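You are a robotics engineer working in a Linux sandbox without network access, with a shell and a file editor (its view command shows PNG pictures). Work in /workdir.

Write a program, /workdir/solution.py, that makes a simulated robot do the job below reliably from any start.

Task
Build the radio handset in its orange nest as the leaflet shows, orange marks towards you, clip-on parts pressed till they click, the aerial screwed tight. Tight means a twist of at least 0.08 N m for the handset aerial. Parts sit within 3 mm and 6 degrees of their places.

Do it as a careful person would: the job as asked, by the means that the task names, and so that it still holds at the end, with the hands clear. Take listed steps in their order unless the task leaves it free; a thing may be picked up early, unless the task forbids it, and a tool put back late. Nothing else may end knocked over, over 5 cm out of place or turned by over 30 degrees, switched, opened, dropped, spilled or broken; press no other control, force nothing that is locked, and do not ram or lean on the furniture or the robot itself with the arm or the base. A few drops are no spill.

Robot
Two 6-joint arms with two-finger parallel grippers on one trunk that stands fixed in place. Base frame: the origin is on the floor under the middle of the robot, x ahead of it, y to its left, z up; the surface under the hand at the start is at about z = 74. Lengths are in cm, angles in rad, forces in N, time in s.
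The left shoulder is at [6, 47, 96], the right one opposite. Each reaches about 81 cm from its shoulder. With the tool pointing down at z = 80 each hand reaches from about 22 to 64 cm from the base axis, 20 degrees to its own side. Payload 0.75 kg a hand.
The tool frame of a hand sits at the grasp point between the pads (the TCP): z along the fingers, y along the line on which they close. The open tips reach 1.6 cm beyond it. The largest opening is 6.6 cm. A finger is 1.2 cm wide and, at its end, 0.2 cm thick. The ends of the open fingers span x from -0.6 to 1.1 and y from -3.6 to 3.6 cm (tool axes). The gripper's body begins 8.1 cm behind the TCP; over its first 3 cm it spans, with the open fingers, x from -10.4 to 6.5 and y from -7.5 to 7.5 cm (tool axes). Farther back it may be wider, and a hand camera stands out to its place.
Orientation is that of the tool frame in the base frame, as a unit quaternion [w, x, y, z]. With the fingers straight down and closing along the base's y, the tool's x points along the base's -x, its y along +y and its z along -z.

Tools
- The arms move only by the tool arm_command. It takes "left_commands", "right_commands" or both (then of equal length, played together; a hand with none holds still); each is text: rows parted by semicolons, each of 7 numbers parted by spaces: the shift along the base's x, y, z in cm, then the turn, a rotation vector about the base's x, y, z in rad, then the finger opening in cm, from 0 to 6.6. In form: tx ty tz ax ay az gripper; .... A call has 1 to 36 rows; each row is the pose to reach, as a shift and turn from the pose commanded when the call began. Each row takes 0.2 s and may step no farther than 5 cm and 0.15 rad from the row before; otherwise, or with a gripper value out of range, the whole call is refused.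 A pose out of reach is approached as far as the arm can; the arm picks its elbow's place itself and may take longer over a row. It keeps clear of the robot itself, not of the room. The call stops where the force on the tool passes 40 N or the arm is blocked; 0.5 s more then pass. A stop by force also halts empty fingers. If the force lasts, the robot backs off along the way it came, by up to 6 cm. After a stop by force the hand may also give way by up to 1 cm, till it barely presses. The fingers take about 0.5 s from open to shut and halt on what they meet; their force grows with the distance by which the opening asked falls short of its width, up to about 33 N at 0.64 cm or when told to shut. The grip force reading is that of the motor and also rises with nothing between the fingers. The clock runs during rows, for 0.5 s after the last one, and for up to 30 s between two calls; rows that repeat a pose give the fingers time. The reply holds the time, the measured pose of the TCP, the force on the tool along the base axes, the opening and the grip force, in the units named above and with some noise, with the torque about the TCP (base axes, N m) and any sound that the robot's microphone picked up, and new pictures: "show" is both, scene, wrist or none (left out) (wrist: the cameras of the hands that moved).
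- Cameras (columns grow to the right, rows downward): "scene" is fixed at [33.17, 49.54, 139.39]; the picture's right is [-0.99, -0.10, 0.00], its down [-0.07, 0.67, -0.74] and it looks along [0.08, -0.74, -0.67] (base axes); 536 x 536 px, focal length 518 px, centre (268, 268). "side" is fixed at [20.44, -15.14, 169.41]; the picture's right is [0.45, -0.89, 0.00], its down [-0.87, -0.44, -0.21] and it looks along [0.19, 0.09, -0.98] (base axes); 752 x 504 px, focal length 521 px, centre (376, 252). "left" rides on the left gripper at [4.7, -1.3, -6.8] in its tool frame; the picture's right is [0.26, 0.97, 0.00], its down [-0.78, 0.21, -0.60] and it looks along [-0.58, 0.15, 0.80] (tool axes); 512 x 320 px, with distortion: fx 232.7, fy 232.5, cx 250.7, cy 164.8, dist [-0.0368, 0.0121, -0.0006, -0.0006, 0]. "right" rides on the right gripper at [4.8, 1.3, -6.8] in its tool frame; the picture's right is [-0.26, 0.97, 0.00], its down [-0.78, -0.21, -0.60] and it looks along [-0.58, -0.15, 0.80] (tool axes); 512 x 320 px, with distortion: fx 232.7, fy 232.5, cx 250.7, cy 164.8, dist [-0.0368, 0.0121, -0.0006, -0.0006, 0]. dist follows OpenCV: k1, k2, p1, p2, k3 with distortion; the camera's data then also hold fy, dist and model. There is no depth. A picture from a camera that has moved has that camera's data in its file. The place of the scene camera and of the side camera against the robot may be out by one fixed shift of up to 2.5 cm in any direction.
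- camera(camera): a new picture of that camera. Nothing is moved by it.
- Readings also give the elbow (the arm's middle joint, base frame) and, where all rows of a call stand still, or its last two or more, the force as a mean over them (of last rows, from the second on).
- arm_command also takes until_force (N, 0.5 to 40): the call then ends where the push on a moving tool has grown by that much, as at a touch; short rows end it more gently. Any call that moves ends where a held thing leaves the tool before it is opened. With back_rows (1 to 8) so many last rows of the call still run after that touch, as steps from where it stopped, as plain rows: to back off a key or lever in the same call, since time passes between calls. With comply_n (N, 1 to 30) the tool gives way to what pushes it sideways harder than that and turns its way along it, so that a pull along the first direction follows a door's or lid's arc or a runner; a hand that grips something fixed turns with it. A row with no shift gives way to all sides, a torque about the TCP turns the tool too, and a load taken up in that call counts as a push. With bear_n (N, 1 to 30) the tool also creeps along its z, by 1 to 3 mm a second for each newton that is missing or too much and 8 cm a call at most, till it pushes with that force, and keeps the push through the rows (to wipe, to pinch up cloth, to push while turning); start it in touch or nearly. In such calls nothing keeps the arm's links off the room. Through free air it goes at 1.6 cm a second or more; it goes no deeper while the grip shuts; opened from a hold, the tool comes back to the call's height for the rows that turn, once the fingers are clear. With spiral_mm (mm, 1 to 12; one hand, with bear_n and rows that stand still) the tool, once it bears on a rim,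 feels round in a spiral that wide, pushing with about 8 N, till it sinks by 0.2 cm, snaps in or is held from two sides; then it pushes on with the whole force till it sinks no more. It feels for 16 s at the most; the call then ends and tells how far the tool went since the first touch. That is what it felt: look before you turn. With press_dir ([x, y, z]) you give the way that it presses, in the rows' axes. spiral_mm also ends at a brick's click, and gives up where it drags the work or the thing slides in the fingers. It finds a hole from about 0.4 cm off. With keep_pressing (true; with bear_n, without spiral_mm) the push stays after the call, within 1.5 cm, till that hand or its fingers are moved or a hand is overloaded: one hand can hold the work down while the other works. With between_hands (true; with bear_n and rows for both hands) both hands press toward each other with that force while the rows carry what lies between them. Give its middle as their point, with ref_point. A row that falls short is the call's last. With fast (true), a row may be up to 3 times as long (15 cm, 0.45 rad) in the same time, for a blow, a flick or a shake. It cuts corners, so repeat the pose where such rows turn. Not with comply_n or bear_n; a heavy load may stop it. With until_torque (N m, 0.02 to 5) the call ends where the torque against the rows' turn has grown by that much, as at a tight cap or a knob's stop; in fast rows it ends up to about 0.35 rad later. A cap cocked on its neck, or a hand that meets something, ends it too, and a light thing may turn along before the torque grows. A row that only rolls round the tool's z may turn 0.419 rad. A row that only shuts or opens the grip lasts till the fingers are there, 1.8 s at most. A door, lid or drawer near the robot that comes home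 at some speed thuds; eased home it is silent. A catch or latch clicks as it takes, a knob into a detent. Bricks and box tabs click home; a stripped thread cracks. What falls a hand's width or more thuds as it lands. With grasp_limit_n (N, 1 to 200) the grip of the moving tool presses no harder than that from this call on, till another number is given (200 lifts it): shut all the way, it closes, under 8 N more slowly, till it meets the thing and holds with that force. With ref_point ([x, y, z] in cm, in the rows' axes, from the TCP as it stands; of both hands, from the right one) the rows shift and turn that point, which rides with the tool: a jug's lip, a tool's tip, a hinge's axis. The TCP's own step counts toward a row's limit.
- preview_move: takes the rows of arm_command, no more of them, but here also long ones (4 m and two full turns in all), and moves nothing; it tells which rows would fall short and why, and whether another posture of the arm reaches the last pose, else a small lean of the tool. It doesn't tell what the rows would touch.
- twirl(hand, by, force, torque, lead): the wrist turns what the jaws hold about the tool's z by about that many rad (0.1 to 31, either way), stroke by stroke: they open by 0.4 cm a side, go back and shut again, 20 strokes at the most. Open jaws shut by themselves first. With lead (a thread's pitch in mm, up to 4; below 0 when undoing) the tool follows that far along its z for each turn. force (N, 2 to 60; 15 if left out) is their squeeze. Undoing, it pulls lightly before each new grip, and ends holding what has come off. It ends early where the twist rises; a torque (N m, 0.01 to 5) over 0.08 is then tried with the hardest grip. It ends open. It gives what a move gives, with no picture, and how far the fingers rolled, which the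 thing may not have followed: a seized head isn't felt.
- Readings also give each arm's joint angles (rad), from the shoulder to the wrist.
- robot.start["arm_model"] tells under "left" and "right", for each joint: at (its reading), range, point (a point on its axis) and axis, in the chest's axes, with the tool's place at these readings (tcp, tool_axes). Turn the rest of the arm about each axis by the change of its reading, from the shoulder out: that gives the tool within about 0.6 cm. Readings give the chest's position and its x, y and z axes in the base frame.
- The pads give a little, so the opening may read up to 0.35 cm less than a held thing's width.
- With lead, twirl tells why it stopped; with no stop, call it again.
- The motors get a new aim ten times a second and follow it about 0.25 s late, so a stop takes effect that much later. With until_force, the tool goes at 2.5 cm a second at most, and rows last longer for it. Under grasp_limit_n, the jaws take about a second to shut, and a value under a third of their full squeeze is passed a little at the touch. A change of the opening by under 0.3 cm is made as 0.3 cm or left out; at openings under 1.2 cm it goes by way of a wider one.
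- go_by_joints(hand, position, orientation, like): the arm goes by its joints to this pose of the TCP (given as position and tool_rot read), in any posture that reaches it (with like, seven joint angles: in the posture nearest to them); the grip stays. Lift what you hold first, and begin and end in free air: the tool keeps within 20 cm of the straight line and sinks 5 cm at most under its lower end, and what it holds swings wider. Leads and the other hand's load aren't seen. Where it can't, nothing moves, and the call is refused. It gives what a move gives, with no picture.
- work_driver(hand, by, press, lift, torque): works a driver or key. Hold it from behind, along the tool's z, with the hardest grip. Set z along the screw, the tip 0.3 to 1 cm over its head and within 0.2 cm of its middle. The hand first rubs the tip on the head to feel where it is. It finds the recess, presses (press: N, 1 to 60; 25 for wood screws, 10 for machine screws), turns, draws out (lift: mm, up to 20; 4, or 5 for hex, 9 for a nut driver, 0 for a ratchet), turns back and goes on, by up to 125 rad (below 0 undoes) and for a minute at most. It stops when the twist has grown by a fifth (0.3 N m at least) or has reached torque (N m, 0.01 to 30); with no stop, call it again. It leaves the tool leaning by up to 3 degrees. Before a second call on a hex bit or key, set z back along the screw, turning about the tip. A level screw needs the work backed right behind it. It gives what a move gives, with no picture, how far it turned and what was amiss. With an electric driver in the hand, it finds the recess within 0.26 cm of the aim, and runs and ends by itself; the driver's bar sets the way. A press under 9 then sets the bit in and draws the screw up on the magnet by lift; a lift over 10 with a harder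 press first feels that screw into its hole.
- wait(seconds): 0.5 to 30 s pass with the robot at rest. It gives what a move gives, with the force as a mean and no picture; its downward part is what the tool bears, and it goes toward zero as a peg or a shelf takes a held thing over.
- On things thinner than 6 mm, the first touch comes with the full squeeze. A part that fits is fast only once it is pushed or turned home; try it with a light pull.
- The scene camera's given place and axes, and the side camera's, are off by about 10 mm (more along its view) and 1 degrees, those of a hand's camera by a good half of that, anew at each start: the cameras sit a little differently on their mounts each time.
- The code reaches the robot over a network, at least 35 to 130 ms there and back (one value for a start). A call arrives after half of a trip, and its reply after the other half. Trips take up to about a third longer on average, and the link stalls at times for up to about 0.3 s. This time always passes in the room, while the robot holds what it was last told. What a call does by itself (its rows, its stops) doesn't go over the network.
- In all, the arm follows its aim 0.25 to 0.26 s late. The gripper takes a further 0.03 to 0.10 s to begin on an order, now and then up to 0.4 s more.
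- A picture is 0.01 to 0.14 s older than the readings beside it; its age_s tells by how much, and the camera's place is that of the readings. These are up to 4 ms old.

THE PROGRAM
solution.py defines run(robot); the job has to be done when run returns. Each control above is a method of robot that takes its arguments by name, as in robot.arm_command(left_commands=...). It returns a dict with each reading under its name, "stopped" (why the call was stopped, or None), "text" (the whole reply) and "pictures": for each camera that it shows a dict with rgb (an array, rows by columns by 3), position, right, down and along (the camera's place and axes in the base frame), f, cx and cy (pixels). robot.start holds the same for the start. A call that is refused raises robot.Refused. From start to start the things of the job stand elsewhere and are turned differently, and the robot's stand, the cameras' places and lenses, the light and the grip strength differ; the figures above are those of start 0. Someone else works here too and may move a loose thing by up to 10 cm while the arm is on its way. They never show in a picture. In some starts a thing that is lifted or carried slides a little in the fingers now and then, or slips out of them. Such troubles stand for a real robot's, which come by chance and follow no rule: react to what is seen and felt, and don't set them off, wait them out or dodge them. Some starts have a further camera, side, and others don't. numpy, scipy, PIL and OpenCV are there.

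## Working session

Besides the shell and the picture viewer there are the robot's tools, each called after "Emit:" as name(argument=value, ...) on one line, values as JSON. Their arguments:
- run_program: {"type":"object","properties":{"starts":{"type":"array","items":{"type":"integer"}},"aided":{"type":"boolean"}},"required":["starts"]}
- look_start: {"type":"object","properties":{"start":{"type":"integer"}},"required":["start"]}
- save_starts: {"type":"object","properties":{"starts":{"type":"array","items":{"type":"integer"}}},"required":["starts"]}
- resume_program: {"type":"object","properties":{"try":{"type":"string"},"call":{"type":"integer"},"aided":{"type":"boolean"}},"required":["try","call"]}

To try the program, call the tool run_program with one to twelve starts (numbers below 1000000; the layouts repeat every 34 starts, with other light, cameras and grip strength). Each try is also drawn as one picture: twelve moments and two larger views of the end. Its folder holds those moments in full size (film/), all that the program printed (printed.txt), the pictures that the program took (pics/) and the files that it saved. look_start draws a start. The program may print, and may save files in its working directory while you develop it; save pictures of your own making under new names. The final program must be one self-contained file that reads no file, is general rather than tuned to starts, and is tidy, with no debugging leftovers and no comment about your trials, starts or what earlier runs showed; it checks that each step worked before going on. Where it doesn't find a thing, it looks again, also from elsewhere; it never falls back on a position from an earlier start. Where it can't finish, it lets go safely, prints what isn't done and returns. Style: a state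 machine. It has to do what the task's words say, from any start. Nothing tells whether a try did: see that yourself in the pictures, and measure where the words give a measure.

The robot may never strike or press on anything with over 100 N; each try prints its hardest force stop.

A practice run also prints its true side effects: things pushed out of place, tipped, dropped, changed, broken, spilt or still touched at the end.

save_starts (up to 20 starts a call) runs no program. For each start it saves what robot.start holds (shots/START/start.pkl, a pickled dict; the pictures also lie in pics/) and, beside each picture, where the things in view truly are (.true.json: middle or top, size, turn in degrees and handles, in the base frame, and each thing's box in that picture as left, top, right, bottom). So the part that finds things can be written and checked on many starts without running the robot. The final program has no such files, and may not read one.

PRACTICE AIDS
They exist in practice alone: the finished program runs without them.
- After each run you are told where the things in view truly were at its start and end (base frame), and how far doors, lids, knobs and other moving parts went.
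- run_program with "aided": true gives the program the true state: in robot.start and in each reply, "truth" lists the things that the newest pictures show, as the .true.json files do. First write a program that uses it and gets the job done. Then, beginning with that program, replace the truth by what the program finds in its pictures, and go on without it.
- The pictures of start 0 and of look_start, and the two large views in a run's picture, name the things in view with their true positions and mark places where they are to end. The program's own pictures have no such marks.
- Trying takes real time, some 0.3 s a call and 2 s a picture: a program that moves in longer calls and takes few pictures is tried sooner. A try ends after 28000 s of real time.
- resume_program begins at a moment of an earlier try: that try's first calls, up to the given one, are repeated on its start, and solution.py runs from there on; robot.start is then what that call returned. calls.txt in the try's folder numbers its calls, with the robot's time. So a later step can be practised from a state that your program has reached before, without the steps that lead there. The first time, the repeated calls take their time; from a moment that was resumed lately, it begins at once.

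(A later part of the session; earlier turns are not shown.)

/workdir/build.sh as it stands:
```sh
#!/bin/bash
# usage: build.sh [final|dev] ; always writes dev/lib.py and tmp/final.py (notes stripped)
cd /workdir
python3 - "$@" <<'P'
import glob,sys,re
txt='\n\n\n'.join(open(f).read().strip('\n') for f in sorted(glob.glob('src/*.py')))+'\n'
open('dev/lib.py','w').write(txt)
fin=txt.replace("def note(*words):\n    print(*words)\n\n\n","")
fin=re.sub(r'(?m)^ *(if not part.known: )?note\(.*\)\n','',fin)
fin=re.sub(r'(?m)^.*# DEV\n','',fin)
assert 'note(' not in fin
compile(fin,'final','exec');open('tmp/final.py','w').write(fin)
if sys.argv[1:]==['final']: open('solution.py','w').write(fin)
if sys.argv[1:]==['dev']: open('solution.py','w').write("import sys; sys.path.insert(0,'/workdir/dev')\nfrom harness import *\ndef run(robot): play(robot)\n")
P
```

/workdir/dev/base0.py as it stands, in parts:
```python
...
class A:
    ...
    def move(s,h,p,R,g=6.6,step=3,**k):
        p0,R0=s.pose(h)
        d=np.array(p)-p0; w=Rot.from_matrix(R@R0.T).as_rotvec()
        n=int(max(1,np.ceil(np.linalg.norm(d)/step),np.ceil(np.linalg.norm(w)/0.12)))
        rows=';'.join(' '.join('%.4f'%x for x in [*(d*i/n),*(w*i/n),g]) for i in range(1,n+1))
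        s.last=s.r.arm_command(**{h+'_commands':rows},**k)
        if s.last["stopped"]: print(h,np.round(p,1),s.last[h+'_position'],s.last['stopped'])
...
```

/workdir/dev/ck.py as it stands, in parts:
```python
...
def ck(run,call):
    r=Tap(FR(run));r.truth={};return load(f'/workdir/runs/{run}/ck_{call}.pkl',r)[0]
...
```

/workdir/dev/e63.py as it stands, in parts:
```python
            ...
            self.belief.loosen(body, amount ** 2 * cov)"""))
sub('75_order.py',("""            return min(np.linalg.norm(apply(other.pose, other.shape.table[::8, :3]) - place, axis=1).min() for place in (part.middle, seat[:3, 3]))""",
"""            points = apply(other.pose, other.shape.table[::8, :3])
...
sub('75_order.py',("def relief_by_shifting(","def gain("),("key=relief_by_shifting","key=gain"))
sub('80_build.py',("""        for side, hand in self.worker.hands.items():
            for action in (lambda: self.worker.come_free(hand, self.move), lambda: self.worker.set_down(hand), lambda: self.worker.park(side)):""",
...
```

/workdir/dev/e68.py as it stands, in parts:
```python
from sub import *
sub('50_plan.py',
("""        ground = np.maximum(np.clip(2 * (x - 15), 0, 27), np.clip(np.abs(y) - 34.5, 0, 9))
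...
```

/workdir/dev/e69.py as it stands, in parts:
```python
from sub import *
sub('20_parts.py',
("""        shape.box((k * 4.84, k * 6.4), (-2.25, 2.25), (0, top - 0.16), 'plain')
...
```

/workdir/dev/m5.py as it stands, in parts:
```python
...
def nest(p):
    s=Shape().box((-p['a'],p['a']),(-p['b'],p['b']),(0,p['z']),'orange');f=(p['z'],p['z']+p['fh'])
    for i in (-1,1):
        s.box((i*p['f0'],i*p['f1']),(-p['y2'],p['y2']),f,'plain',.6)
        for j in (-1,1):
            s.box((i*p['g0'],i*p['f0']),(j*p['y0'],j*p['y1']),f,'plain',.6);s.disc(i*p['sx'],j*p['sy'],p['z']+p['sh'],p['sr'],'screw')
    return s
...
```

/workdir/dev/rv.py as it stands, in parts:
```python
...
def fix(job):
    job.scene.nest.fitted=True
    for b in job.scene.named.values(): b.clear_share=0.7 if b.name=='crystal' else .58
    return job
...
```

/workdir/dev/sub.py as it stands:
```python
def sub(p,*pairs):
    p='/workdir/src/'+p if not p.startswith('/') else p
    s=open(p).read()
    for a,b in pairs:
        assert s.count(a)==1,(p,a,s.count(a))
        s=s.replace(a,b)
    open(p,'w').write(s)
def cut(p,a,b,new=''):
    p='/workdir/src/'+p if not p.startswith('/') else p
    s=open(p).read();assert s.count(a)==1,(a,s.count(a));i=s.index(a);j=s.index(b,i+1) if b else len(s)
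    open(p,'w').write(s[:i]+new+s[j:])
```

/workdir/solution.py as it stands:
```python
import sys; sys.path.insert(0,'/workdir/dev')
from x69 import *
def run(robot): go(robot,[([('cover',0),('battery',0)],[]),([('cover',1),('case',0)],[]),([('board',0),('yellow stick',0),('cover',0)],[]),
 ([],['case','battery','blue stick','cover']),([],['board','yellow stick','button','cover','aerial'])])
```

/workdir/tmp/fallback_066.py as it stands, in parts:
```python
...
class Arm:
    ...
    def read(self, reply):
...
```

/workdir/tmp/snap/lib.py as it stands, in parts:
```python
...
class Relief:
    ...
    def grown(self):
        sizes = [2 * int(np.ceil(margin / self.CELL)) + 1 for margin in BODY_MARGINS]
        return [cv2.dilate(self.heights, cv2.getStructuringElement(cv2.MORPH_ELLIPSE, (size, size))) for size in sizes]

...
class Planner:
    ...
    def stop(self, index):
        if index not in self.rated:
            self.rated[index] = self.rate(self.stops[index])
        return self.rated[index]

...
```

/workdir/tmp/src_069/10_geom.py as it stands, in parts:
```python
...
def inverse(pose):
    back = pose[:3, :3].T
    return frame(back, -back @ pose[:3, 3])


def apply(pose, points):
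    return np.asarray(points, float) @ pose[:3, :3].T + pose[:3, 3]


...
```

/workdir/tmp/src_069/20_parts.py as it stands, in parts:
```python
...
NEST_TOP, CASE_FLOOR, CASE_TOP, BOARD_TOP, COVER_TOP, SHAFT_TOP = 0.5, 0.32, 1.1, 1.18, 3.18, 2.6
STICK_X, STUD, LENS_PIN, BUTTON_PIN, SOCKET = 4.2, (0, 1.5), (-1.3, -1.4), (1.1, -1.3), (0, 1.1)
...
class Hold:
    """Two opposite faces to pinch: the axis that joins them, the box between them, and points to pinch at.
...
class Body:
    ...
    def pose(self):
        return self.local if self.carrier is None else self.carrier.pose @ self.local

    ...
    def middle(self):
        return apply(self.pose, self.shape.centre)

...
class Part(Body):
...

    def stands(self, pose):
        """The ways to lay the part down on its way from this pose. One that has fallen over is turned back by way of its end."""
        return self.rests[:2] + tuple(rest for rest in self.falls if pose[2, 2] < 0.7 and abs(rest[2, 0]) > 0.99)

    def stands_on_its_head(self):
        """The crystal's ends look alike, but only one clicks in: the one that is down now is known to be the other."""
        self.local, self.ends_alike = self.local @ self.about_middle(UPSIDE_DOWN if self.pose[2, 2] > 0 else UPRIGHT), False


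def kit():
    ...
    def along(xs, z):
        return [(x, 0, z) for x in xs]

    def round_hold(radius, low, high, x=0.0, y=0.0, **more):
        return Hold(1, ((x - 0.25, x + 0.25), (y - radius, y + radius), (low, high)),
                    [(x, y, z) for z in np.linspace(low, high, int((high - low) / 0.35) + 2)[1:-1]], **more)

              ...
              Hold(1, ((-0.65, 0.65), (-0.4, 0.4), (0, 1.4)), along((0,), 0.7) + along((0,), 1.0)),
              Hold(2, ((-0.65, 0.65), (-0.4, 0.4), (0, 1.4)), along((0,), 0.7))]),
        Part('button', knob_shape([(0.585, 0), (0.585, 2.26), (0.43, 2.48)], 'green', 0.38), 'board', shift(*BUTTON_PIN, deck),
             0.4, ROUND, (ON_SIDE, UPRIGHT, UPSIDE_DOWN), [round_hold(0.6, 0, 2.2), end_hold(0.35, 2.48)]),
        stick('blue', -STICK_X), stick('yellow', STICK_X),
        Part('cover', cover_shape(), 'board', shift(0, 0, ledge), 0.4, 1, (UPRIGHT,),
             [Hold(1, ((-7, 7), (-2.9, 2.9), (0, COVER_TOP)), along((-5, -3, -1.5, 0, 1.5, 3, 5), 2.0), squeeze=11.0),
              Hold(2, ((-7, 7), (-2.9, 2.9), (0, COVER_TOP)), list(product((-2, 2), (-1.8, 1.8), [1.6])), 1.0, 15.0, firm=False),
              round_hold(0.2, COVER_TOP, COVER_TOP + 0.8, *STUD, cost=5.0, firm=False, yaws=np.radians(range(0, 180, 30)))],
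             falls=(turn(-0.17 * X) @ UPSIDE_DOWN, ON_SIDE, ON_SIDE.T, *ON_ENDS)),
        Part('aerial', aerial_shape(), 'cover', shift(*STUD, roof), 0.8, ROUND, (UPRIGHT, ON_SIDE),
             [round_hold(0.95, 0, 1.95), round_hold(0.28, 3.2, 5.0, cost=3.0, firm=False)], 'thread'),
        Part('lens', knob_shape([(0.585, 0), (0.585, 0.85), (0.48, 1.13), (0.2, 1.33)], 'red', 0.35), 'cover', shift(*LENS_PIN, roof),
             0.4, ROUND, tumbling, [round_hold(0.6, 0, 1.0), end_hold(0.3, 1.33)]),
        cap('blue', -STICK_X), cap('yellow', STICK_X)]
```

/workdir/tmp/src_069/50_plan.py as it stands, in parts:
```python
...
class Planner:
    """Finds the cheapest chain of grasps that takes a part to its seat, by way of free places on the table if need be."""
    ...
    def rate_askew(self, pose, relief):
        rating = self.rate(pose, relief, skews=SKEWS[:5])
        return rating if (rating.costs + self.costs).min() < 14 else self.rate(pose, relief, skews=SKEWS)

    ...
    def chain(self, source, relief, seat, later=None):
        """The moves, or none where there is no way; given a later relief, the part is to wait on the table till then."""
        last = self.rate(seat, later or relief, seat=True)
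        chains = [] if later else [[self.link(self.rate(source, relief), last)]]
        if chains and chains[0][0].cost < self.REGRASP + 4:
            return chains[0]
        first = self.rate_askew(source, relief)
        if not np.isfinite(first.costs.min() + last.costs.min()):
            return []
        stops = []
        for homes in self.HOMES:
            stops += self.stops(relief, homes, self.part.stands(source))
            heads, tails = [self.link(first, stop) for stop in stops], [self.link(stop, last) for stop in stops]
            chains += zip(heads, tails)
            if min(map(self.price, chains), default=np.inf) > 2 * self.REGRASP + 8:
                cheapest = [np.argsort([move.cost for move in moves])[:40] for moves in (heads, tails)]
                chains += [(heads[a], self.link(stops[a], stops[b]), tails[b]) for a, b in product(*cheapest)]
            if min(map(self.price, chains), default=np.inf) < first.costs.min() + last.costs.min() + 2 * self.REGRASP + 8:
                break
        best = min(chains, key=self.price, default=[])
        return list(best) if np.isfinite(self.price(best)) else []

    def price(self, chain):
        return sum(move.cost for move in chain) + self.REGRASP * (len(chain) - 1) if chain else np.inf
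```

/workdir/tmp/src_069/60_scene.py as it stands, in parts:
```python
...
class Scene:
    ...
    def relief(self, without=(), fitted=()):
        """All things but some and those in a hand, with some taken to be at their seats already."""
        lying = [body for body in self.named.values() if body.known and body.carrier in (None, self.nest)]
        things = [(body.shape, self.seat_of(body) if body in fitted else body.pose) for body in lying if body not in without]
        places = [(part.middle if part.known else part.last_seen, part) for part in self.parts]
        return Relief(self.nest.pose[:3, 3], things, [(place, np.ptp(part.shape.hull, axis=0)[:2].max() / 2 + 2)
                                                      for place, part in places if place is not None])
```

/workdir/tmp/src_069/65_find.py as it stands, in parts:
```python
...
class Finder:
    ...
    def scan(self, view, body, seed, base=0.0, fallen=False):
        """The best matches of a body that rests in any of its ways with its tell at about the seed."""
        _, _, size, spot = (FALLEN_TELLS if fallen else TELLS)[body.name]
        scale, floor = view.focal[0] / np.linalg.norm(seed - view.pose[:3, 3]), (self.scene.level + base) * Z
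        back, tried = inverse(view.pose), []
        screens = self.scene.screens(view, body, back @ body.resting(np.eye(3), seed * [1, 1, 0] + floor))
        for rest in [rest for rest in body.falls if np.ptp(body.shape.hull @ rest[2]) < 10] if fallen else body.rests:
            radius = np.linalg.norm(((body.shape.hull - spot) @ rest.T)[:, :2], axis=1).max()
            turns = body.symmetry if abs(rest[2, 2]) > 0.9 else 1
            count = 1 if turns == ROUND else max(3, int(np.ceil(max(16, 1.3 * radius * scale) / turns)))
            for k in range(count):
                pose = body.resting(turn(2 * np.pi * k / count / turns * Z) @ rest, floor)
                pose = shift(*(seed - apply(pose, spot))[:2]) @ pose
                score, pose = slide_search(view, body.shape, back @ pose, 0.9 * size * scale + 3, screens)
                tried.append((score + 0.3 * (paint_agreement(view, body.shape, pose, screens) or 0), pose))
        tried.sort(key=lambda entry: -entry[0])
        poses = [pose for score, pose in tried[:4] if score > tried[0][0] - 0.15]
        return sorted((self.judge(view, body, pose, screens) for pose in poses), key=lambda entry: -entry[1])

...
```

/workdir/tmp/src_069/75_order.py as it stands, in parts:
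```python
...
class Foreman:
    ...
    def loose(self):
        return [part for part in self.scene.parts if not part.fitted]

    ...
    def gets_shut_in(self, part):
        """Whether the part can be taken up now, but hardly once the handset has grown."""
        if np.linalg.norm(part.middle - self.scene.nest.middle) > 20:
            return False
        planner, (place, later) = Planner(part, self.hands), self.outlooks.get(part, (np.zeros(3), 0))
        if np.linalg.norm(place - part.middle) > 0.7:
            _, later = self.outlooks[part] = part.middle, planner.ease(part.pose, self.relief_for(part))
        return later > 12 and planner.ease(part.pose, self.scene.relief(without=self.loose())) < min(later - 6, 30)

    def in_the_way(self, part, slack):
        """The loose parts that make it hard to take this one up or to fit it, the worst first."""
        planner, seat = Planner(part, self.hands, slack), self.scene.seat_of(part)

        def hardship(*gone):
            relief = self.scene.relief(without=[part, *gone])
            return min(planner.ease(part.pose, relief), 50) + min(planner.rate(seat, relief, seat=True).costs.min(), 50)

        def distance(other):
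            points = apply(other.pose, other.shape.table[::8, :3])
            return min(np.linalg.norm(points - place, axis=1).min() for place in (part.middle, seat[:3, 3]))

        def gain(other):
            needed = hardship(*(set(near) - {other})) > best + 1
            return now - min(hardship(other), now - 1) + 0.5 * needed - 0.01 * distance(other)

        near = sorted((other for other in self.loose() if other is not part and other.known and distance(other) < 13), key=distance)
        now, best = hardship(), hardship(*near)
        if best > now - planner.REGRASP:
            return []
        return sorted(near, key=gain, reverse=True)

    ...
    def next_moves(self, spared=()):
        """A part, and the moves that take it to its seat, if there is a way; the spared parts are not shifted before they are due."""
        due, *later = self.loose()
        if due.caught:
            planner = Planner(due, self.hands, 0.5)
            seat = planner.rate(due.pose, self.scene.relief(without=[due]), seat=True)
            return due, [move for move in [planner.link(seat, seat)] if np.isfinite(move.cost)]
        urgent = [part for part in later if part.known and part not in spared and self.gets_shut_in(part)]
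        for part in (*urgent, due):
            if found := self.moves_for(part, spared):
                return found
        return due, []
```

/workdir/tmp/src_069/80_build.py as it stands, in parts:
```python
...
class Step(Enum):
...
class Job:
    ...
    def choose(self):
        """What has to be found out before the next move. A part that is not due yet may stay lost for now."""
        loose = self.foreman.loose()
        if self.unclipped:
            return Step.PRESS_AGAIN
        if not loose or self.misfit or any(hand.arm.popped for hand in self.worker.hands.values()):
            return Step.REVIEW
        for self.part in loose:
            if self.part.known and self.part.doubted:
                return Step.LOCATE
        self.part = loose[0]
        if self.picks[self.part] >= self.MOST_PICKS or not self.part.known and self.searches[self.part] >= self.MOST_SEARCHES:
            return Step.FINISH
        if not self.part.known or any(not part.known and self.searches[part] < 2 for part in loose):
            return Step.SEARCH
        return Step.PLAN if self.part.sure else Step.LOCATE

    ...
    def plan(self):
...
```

View /workdir/tmp/a.png

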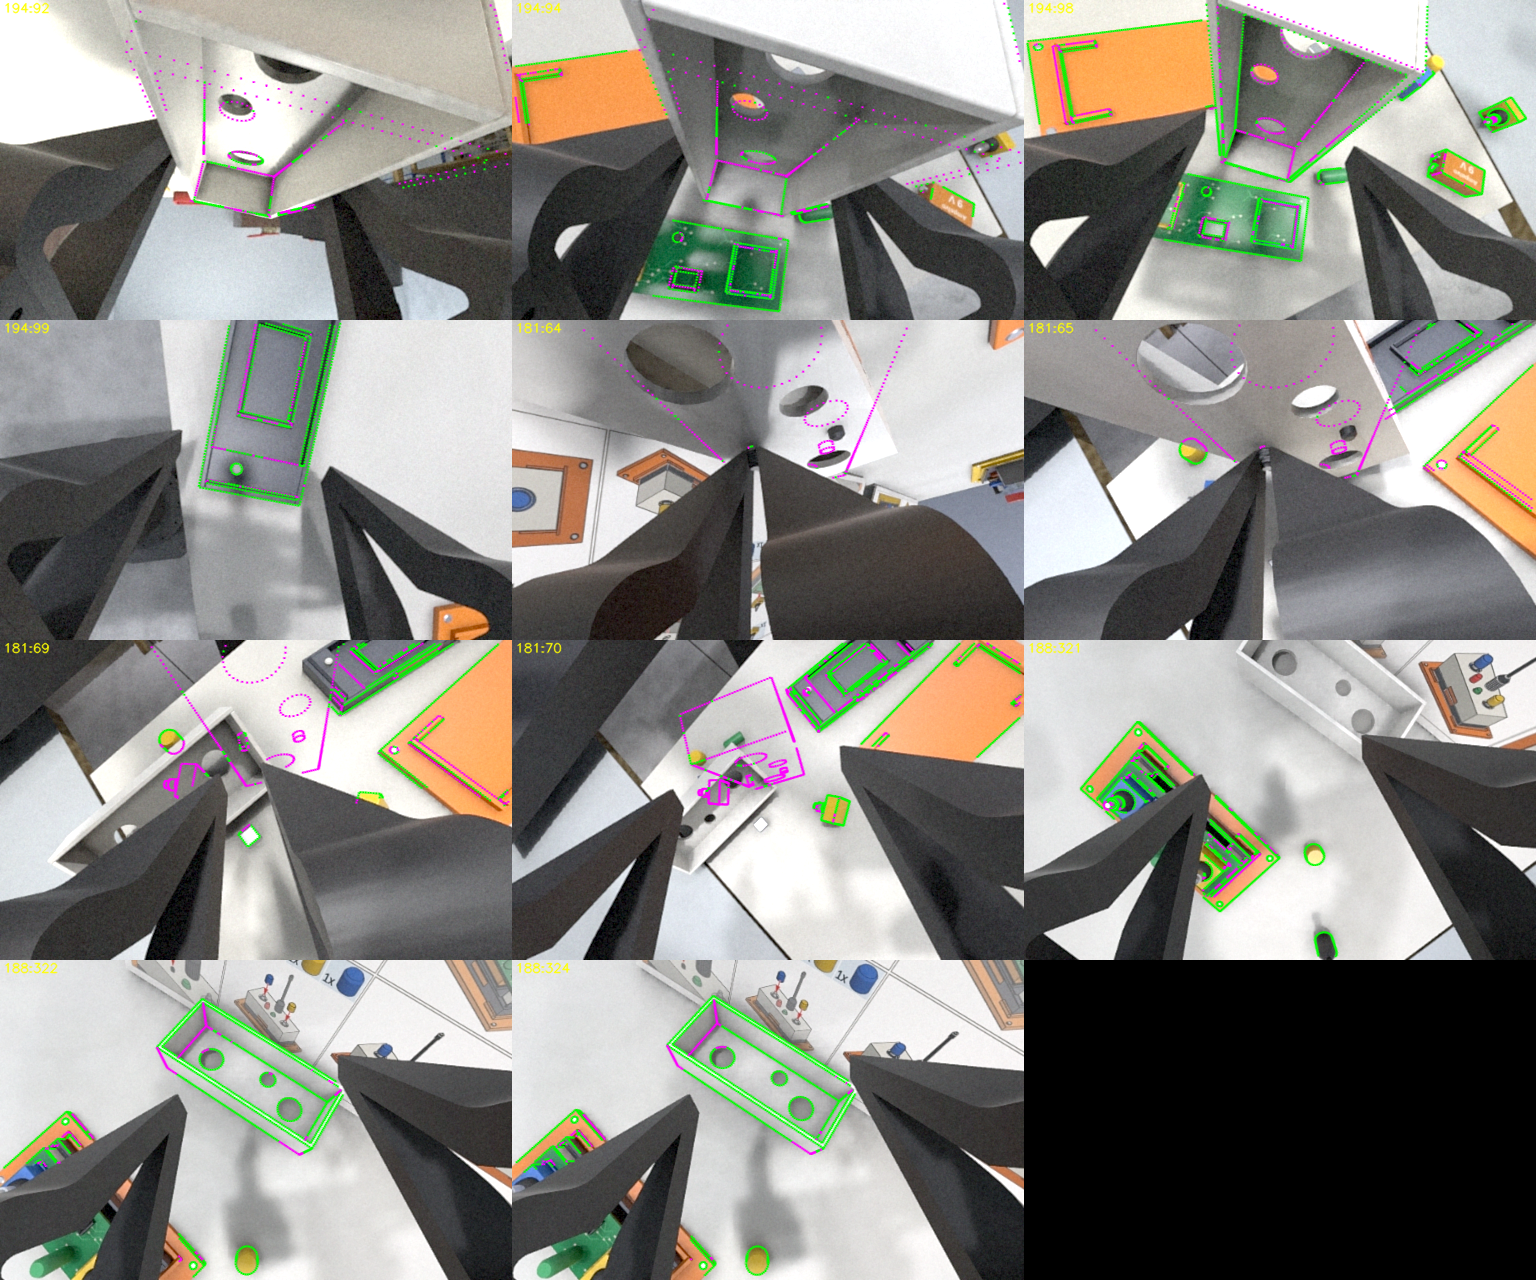

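```bash
cd /workdir/dev && export OPENBLAS_NUM_THREADS=1 && python3 - <<'E'
from sub import *
cut('20_parts.py','    def stands(self, pose):','    def stands_on_its_head','''    def stands(self, pose):
        """The ways to lay the part down on its way from this pose. One that has fallen over is turned back by way of its end."""
        fallen = [rest for rest in self.falls if pose[2, 2] < 0.7 and (abs(rest[2, 0]) > 0.99 or rest[2] @ pose[2, :3] > 0.9)]
        return *self.rests[:2], *fallen

    def towers(self, pose):
        return np.ptp(self.shape.hull @ pose[2, :3]) > 10

''')
sub('65_find.py',("[rest for rest in body.falls if np.ptp(body.shape.hull @ rest[2]) < 10] if fallen","[rest for rest in body.falls if not body.towers(rest)] if fallen"))
sub('50_plan.py',("            chains += zip(heads, tails)\n","""            for stop, tail in zip(stops, tails):
                tail.cost += np.inf if later and self.part.towers(stop.pose) else 0
            chains += zip(heads, tails)
"""))
sub('75_order.py',("""        \"\"\"Whether the part can be taken up now, but hardly once the handset has grown.\"\"\"
""","""        \"\"\"Whether the part can be taken up now, but hardly once the handset has grown.\"\"\"
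"""),
("    def in_the_way(self, part, slack):",'''    def under_cover(self, part):
        """Whether the loose cover has come to lie where a lost part was."""
        cover = self.scene.named['cover']
        return (not part.known and part.last_seen is not None and cover.known and not cover.fitted
                and (np.abs(apply(inverse(cover.pose), part.last_seen)) < (8, 3.9, 4)).all())

    def in_the_way(self, part, slack):'''),
("        if due.caught:\n","        if self.under_cover(due):\n            return self.scene.named['cover'], self.chain(self.scene.named['cover'], 0.3)\n        if due.caught:\n"),
("        urgent = [part for part in later if part.known and part not in spared and self.gets_shut_in(part)]\n        for part in (*urgent, due):\n",
 "        towers = [part for part in later if part.known and part.towers(part.pose)]\n        urgent = [part for part in later if part.known and part not in spared and self.gets_shut_in(part)]\n        for part in (*towers, *urgent, due):\n"))
sub('80_build.py',("        if not self.part.known or any(not part.known","        if self.searches[self.part] and self.foreman.under_cover(self.part) and self.picks[self.scene.named['cover']] < 8:\n            return Step.PLAN\n        if not self.part.known or any(not part.known"))
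E
cd .. && ./build.sh && cd dev && ls ../runs/069_start194/ck_* ../runs/069_start188/ck_3* | xargs -n1 basename | tr '\n' ' ' && cat > q2.py <<'E'
from rv import *
def show(job):
    t=time.process_time();s=job.choose();print(s,job.part.name)
    if s.name in('PLAN','LOCATE'):
        p,ms=job.foreman.next_moves();print('  ',p.name,[(m.side,round(float(m.cost),1),m.target[2,:3].round(1),m.target[:2,3].round()) for m in ms],'cpu %.0f'%(time.process_time()-t),flush=True)
for a in sys.argv[1:]:
    run,c=a.split(':');job=fix(ck(run,int(c)));print(a,job.scene.named['cover'].middle.round(1),job.scene.named['cover'].pose[2,:3].round(2),job.scene.nest.middle.round(1));show(job)
E
(python3 q2.py 069_start188:322 > ../tmp/o1.txt 2>&1 &); python3 q2.py 069_start194:98 069_start194:154; sleep 3; cat ../tmp/o1.txt
```

```text
ck_300.pkl ck_307.pkl ck_31.pkl ck_310.pkl ck_311.pkl ck_317.pkl ck_32.pkl ck_320.pkl ck_321.pkl ck_322.pkl ck_323.pkl ck_324.pkl ck_325.pkl ck_326.pkl ck_327.pkl ck_33.pkl ck_38.pkl ck_103.pkl ck_107.pkl ck_110.pkl ck_111.pkl ck_113.pkl ck_118.pkl ck_122.pkl ck_125.pkl ck_126.pkl ck_127.pkl ck_132.pkl ck_138.pkl ck_141.pkl ck_142.pkl ck_154.pkl ck_170.pkl ck_174.pkl ck_175.pkl ck_178.pkl ck_193.pkl ck_209.pkl ck_211.pkl ck_214.pkl ck_71.pkl ck_84.pkl ck_85.pkl ck_86.pkl ck_92.pkl ck_98.pkl 069_start194:98 [ 37.9 -13.6  81. ] [ 1.  0. -0.] [46.9 -8.  74.4]
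Step.PLAN case
   cover [('right', 3.2, array([0., 0., 1.]), array([ 53., -26.])), ('right', 0.3, array([-0., -0.,  1.]), array([47., -8.]))] cpu 29
069_start194:154 [ 45.2 -20.   76. ] [-0.06  0.11 -0.99] [46.9 -8.  74.5]
Step.PLAN crystal
   cover [] cpu 85
069_start188:322 [65.1 -4.1 75.8] [-0.    0.15 -0.99] [47.1 -3.2 74.5]
Step.PLAN cover
   cover [] cpu 7
```

```bash
cd /workdir/dev && export OPENBLAS_NUM_THREADS=1 && python3 - <<'E'
from sub import *
sub('20_parts.py',("              round_hold(0.2, COVER_TOP, COVER_TOP + 0.8, *STUD,","              *(Hold(0, ((x - 0.14, x + 0.14), (-2.6, 2.6), (0, 2.9)), along((x,), 1.0), firm=False) for x in (-6.86, 6.86)),\n              round_hold(0.2, COVER_TOP, COVER_TOP + 0.8, *STUD,"))
E
cd .. && ./build.sh && cd dev && cat > q3.py <<'E'
from rv import *
run,c=sys.argv[1].split(':');job=fix(ck(run,int(c)));sc=job.scene;p=sc.named['cover'];F=job.foreman
pl=Planner(p,F.hands,0.3);rel=sc.relief(without=[p]);first=pl.rate_askew(p.pose,rel)
print(len(pl.grasps),[(i,sum(g.hold is h for g in pl.grasps),round(float((first.costs+pl.costs)[:,[g.hold is h for g in pl.grasps]].min(initial=np.inf)),1)) for i,h in enumerate(p.holds)],flush=True)
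t=time.process_time();ms=F.chain(p,0.3);print([(m.side,round(float(m.cost),1),m.grasp.width,m.target[2,:3].round(1),m.target[:2,3].round()) for m in ms],'cpu %.0f'%(time.process_time()-t))
E
(timeout 150 python3 q3.py 069_start188:322 > ../tmp/o1.txt 2>&1 &); timeout 150 python3 q3.py 069_start194:154; sleep 3; cat ../tmp/o1.txt
```

```text
4943 [(0, 3036, 0.2), (1, 1297, inf), (2, 146, 5.9), (3, 146, 5.9), (4, 318, inf)]
[] cpu 100
4943 [(0, 3036, inf), (1, 1297, inf), (2, 146, 20.4), (3, 146, 7.9), (4, 318, inf)]
[] cpu 102
```

```bash
cd /workdir/dev && export OPENBLAS_NUM_THREADS=1 && python3 - <<'E'
from sub import *
sub('50_plan.py',("                cheapest = [np.argsort([move.cost for move in moves])[:40] for moves in (heads, tails)]\n",
"                cheapest = [self.cheapest(stops, moves) for moves in (heads, tails)]\n"),
("    def price(self, chain):",'''    @staticmethod
    def cheapest(stops, moves):
        """For each way of resting, the numbers of the stops whose moves cost least."""
        kinds = np.array([stop.pose[2, :3] @ (1, 2, 4) for stop in stops]).round(1)
        order = np.argsort([move.cost for move in moves])
        return [k for kind in np.unique(kinds) for k in order[kinds[order] == kind][:40] if np.isfinite(moves[k].cost)]

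    def price(self, chain):'''))
E
cd .. && ./build.sh && cd dev; (timeout 200 python3 q3.py 069_start188:322 > ../tmp/o1.txt 2>&1 &); timeout 200 python3 q3.py 069_start194:154; sleep 8; cat ../tmp/o1.txt
```

```text
4943 [(0, 3036, 0.2), (1, 1297, inf), (2, 146, 5.9), (3, 146, 5.9), (4, 318, inf)]
[('right', 3.3, np.float64(5.8), array([-1.,  0.,  0.]), array([ 34., -14.])), ('right', 3.1, np.float64(5.8), array([0., 0., 1.]), array([35., -9.])), ('right', 0.3, np.float64(5.8), array([-0., -0.,  1.]), array([47., -8.]))] cpu 34
4943 [(0, 3036, inf), (1, 1297, inf), (2, 146, 20.4), (3, 146, 7.9), (4, 318, inf)]
```

```bash
cd /workdir && sleep 20; cat tmp/o1.txt; ./build.sh final && cp solution.py tmp/cand_070.py && rm -rf tmp/src_070 && cp -r src tmp/src_070 && python3 -c "
import ast,sys
t=open('solution.py').read();ast.parse(t);print(len(t.split('\n')),max(map(len,t.split('\n'))))" && python3 -m pyflakes solution.py; diff <(cat tmp/fallback_066.py) solution.py | grep '^>' | cut -c1-170 | head -150
```

```text
4943 [(0, 3036, inf), (1, 1297, inf), (2, 146, 20.4), (3, 146, 7.9), (4, 318, inf)]
2781 139
> ON_ENDS = ON_EDGE.T, ON_EDGE
>         shape.box((k * 4.84, k * 6.4), (-2.25, 2.25), (0, top - 0.16), 'plain').disc(k * 5.62, 1.1, 0, 0.31, 'dark', -Z)
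>         shape.dot('dark', -Z, (k * 5.62, 1.1, 0)).dot('light', -Z, (k * 5.62, -1.1, 0)).dot('green', -Z, (k * 2, 0, top - 0.16))
>     top, ceiling = COVER_TOP, COVER_TOP - 0.28
>     shape = Shape().outline((-7, 7), (-2.9, 2.9), (0, top), 'plain').box((-7, 7), (-2.9, 2.9), (ceiling, top), None)
>     shape.rim(0, 0, 6.72, 2.62, 0.28, (0, top), None)
>     shape.add(Shape().box((-6.72, 6.72), (-2.62, 2.62), (-ceiling, 0), 'plain', hollow=True), frame(UPSIDE_DOWN))
>         shape.disc(x, y, top, radius, 'dark').dot('dark', Z, (x, y, top)).disc(x, y, ceiling, radius, 'plain', -Z)
>     shape.dot('light', Z, (-1.1, 1.3, top), (1.3, 1.4, top), (-6.2, 0, top), (6.2, 0, top)).dot('plain', -Z, (0, 0, ceiling))
>     A part with slack can slide so far from its seat along its own x. Falls are further ways to rest, once it has been lost.
>     def __init__(self, name, shape, host, seat, entry, symmetry, rests, holds, joint='clip', slack=0.0, falls=()):
>         self.falls, self.last_seen, self.merit, self.turned, self.mishaps = falls, None, 0.0, 0.0, []
>     def stands(self, pose):
>         """The ways to lay the part down on its way from this pose. One that has fallen over is turned back by way of its end."""
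>         fallen = [rest for rest in self.falls if pose[2, 2] < 0.7 and (abs(rest[2, 0]) > 0.99 or rest[2] @ pose[2, :3] > 0.9)]
>         return *self.rests[:2], *fallen
> 
>     def towers(self, pose):
>         return np.ptp(self.shape.hull @ pose[2, :3]) > 10
> 
>                      end_hold(0.3, 3.06)], falls=(turn(0.51 * X) @ ON_SIDE,))
>              [Hold(1, ((-7, 7), (-2.9, 2.9), (0, CASE_TOP)), along((-3, -1.5, 0, 1.5, 3), 0.6))], 'loose',
>              falls=(UPSIDE_DOWN, *ON_ENDS)),
>               Hold(2, ((-2.4, 2.0), (-1.2, 1.2), (0, 1.7)), along((0,), 0.85), 1.0)], 'loose', 0.4,
>              falls=(UPSIDE_DOWN, ON_SIDE.T, ON_ENDS[0])),
>              [Hold(1, ((-6.4, 6.4), (-2.3, 2.3), (0.85, 1.4)), along((-3, -1.5, 0, 1.5, 3), 1.13))], falls=(UPSIDE_DOWN, *ON_ENDS)),
>               Hold(2, ((-7, 7), (-2.9, 2.9), (0, COVER_TOP)), list(product((-2, 2), (-1.8, 1.8), [1.6])), 1.0, 15.0, firm=False),
>               *(Hold(0, ((x - 0.14, x + 0.14), (-2.6, 2.6), (0, 2.9)), along((x,), 1.0), firm=False) for x in (-6.86, 6.86)),
>               round_hold(0.2, COVER_TOP, COVER_TOP + 0.8, *STUD, cost=5.0, firm=False, yaws=np.radians(range(0, 180, 30)))],
>              falls=(turn(-0.17 * X) @ UPSIDE_DOWN, ON_SIDE, ON_SIDE.T, *ON_ENDS)),
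>     """Whether the battery looks as it should, from -1.5 to 1: only its top has print, of which the upper line is the longer one."""
>     facing = unit(inverse(pose)[:3, 3] - 0.85 * Z)[2]
>     ink = lattice((-1.5, -0.9), (0.4, 0.7), (0, 0), 0.1)
>     areas = ink, ink * [-1, -1, 1] - 0.28 * X, lattice((-1.5, 1.2), (-0.7, 0.7), (0, 0), 0.1)
>     pixels = [view.project(apply(pose, area + (1.68 if facing > 0 else 0.05) * Z)) for area in areas]
>     if abs(facing) < 0.3 or not view.shows(np.vstack(pixels)).all():
>         return 0.0
>     upper, lower, label = (blue / (red + 0.01) for red, _, blue in (view.sample(spots).T for spots in pixels))
>     printed = np.clip((np.ptp(np.percentile(label, [15, 90])) - 0.22) / 0.08, -1.5, 1.5)
>     return min(printed, np.clip(5 * (upper.mean() - lower.mean()), -1, 1)) if facing > 0 else min(-printed, 1)
> 
> 
> def bareness(view, pose):
>     """Whether the case's underside, where it faces the eye, is as bare as it should be, from -1.5 to 1."""
>     pixels = view.project(apply(pose, lattice((-6.2, 6.2), (-2.1, 2.1), (0, 0), 0.2)))
>     pixels = pixels[view.shows(pixels, 6)]
>     if unit(inverse(pose)[:3, 3])[2] > -0.3 or len(pixels) < 200:
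>     xx, _, yy = view.slopes[0]
>     return np.clip((0.016 - np.percentile(view.sample(pixels + FARTHEST, xx + yy), 75) ** 0.5) / 0.005, -1.5, 1)
>         ground = np.maximum(np.clip(2 * (x - 15), 0, 27), np.clip(np.maximum(y - 34.5, -48 - y), 0, 9))
>             if place[0] + radius > nest[0] + 15 or place[1] + radius > nest[1] + 34.5:
>                 ahead, aside = self.xs[:, None] - np.float32(place[0]), self.ys - np.float32(place[1])
>                 away = np.hypot(np.maximum(0, ahead), np.maximum(0, aside) if place[1] < nest[1] - 15 else aside)
>         possible = (np.abs(tools[..., 2, 1]) < 0.22) & (tools[..., 2, 2] < -0.5) & (spans < WIDEST - 0.6)
>             stops += self.stops(relief, homes, self.part.stands(source))
>             for stop, tail in zip(stops, tails):
>                 tail.cost += np.inf if later and self.part.towers(stop.pose) else 0
>                 cheapest = [self.cheapest(stops, moves) for moves in (heads, tails)]
>     @staticmethod
>     def cheapest(stops, moves):
>         """For each way of resting, the numbers of the stops whose moves cost least."""
>         kinds = np.array([stop.pose[2, :3] @ (1, 2, 4) for stop in stops]).round(1)
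>         order = np.argsort([move.cost for move in moves])
>         return [k for kind in np.unique(kinds) for k in order[kinds[order] == kind][:40] if np.isfinite(moves[k].cost)]
> 
>         ups = np.vstack([np.eye(3), -np.eye(3), *(rest[2] @ part.turns()[:, :3, :3] for rest in part.falls)])
>         rotation = aligning(pose[:3, :3] @ ups[(ups @ pose[2, :3]).argmax()], Z) @ pose[:3, :3]
> FALLEN_TELLS = {**TELLS, 'cover': ('edgy', 2.5, 2.5, (4.8, 0, COVER_TOP / 2))}
>     def seeds(self, views, body, region, most, base=0.0, fallen=False):
>         paint, height, size, _ = (FALLEN_TELLS if fallen else TELLS)[body.name]
>         response = inner - (0.6 if paint == 'edgy' else 1.3) * outer
>         if body.faint:
>         right_way = (lettering(view, match.pose) if body.name == 'battery' else bareness(view, match.pose) if body.name == 'case'
>     def scan(self, view, body, seed, base=0.0, fallen=False):
>         _, _, size, spot = (FALLEN_TELLS if fallen else TELLS)[body.name]
>         for rest in [rest for rest in body.falls if not body.towers(rest)] if fallen else body.rests:
>     def find_lying(self, views, part, region, base, fallen):
>         for seed, response in zip(*self.seeds(views, part, region, 5, base, fallen)):
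>                      for match, merit in self.scan(view, part, seed, base, fallen)[:3] if merit > 0.25]
>     def find(self, views, part, region, base=0.0):
>         """The likeliest pose of a part within the region, on a surface this high. One that has been lost may have fallen over."""
>         best = self.find_lying(views, part, region, base, fallen=False)
>         if best.merit < 0.6 and part.falls and part.last_seen is not None:
>             best = max(best, self.find_lying(views, part, region, base, fallen=True), key=lambda sighting: sighting.merit)
>         return best
> 
>         part.sure = self.see(hand.glide(hand.pose @ shift(z=-STANDOFF), look=True), part) > 0.4
>         part.sure &= not part.faint and part.last_seen is None
>         ways = (steady, 0.0), (steady, 0.3), (part.falls, 0.0), (steady, 0.7), ([part.pose[:3, :3]], 1.2)
>         for (rests, height), homes in product(ways, held.HOMES):
>     def under_cover(self, part):
>         """Whether the loose cover has come to lie where a lost part was."""
>         cover = self.scene.named['cover']
>         return (not part.known and part.last_seen is not None and cover.known and not cover.fitted
>                 and (np.abs(apply(inverse(cover.pose), part.last_seen)) < (8, 3.9, 4)).all())
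> 
>         if self.under_cover(due):
>             return self.scene.named['cover'], self.chain(self.scene.named['cover'], 0.3)
>         towers = [part for part in later if part.known and part.towers(part.pose)]
>         for part in (*towers, *urgent, due):
>         if self.searches[self.part] and self.foreman.under_cover(self.part) and self.picks[self.scene.named['cover']] < 8:
>             return Step.PLAN
python3.13: No module named pyflakes
```

```bash
cd /workdir/dev && cat ../tmp/o1.txt; python3 - <<'E'
from sub import *
sub('80_build.py',("        if self.searches[self.part] and self.foreman.under_cover(self.part) and self.picks[self.scene.named['cover']] < 8:\n",
"        if self.searches[self.part] and self.foreman.under_cover(self.part) and self.dead_ends + self.picks[cover] / 4 < 2:\n"),
("        loose = self.foreman.loose()\n        if self.unclipped:","        loose, cover = self.foreman.loose(), self.scene.named['cover']\n        if self.unclipped:"))
sub('80_build.py',("        if self.searches[self.part] and self.foreman.under_cover(self.part) and self.dead_ends + self.picks[cover] / 4 < 2:\n",
"        if self.searches[self.part] and self.foreman.under_cover(self.part) and self.dead_ends < 2 and self.picks[cover] < 8:\n"))
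E
cd .. && ./build.sh final && cp solution.py tmp/cand_070.py && rm -rf tmp/src_070 && cp -r src tmp/src_070 && cd dev && OPENBLAS_NUM_THREADS=1 timeout 100 python3 - <<'E'
from rv import *
job=fix(ck('069_start194',154));print(job.choose(),job.part.name)
job=fix(ck('069_start170',21 if 0 else sorted(int(f.split('_')[-1][:-4]) for f in glob.glob('/workdir/runs/069_start170/ck_*.pkl'))[1]));print(job.choose(),job.part.name,job.plan(),job.move.cost)
E
cat ../tmp/o1.txt; pkill -f q3.py
```

```text
4943 [(0, 3036, inf), (1, 1297, inf), (2, 146, 20.4), (3, 146, 7.9), (4, 318, inf)]
[('right', 9.0, np.float64(0.27999999999999936), array([ 0. ,  0.2, -1. ]), array([ 41., -21.])), ('right', 3.4, np.float64(5.8), array([1., 0., 0.]), array([ 35., -27.])), ('right', 3.4, np.float64(5.8), array([-0.,  0.,  1.]), array([47., -3.]))] cpu 75
Step.PLAN crystal
   plan case [('right', 0.6, 0)]
Step.PLAN case Step.PICK 0.6492241317291758
4943 [(0, 3036, inf), (1, 1297, inf), (2, 146, 20.4), (3, 146, 7.9), (4, 318, inf)]
[('right', 9.0, np.float64(0.27999999999999936), array([ 0. ,  0.2, -1. ]), array([ 41., -21.])), ('right', 3.4, np.float64(5.8), array([1., 0., 0.]), array([ 35., -27.])), ('right', 3.4, np.float64(5.8), array([-0.,  0.,  1.]), array([47., -3.]))] cpu 75
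```

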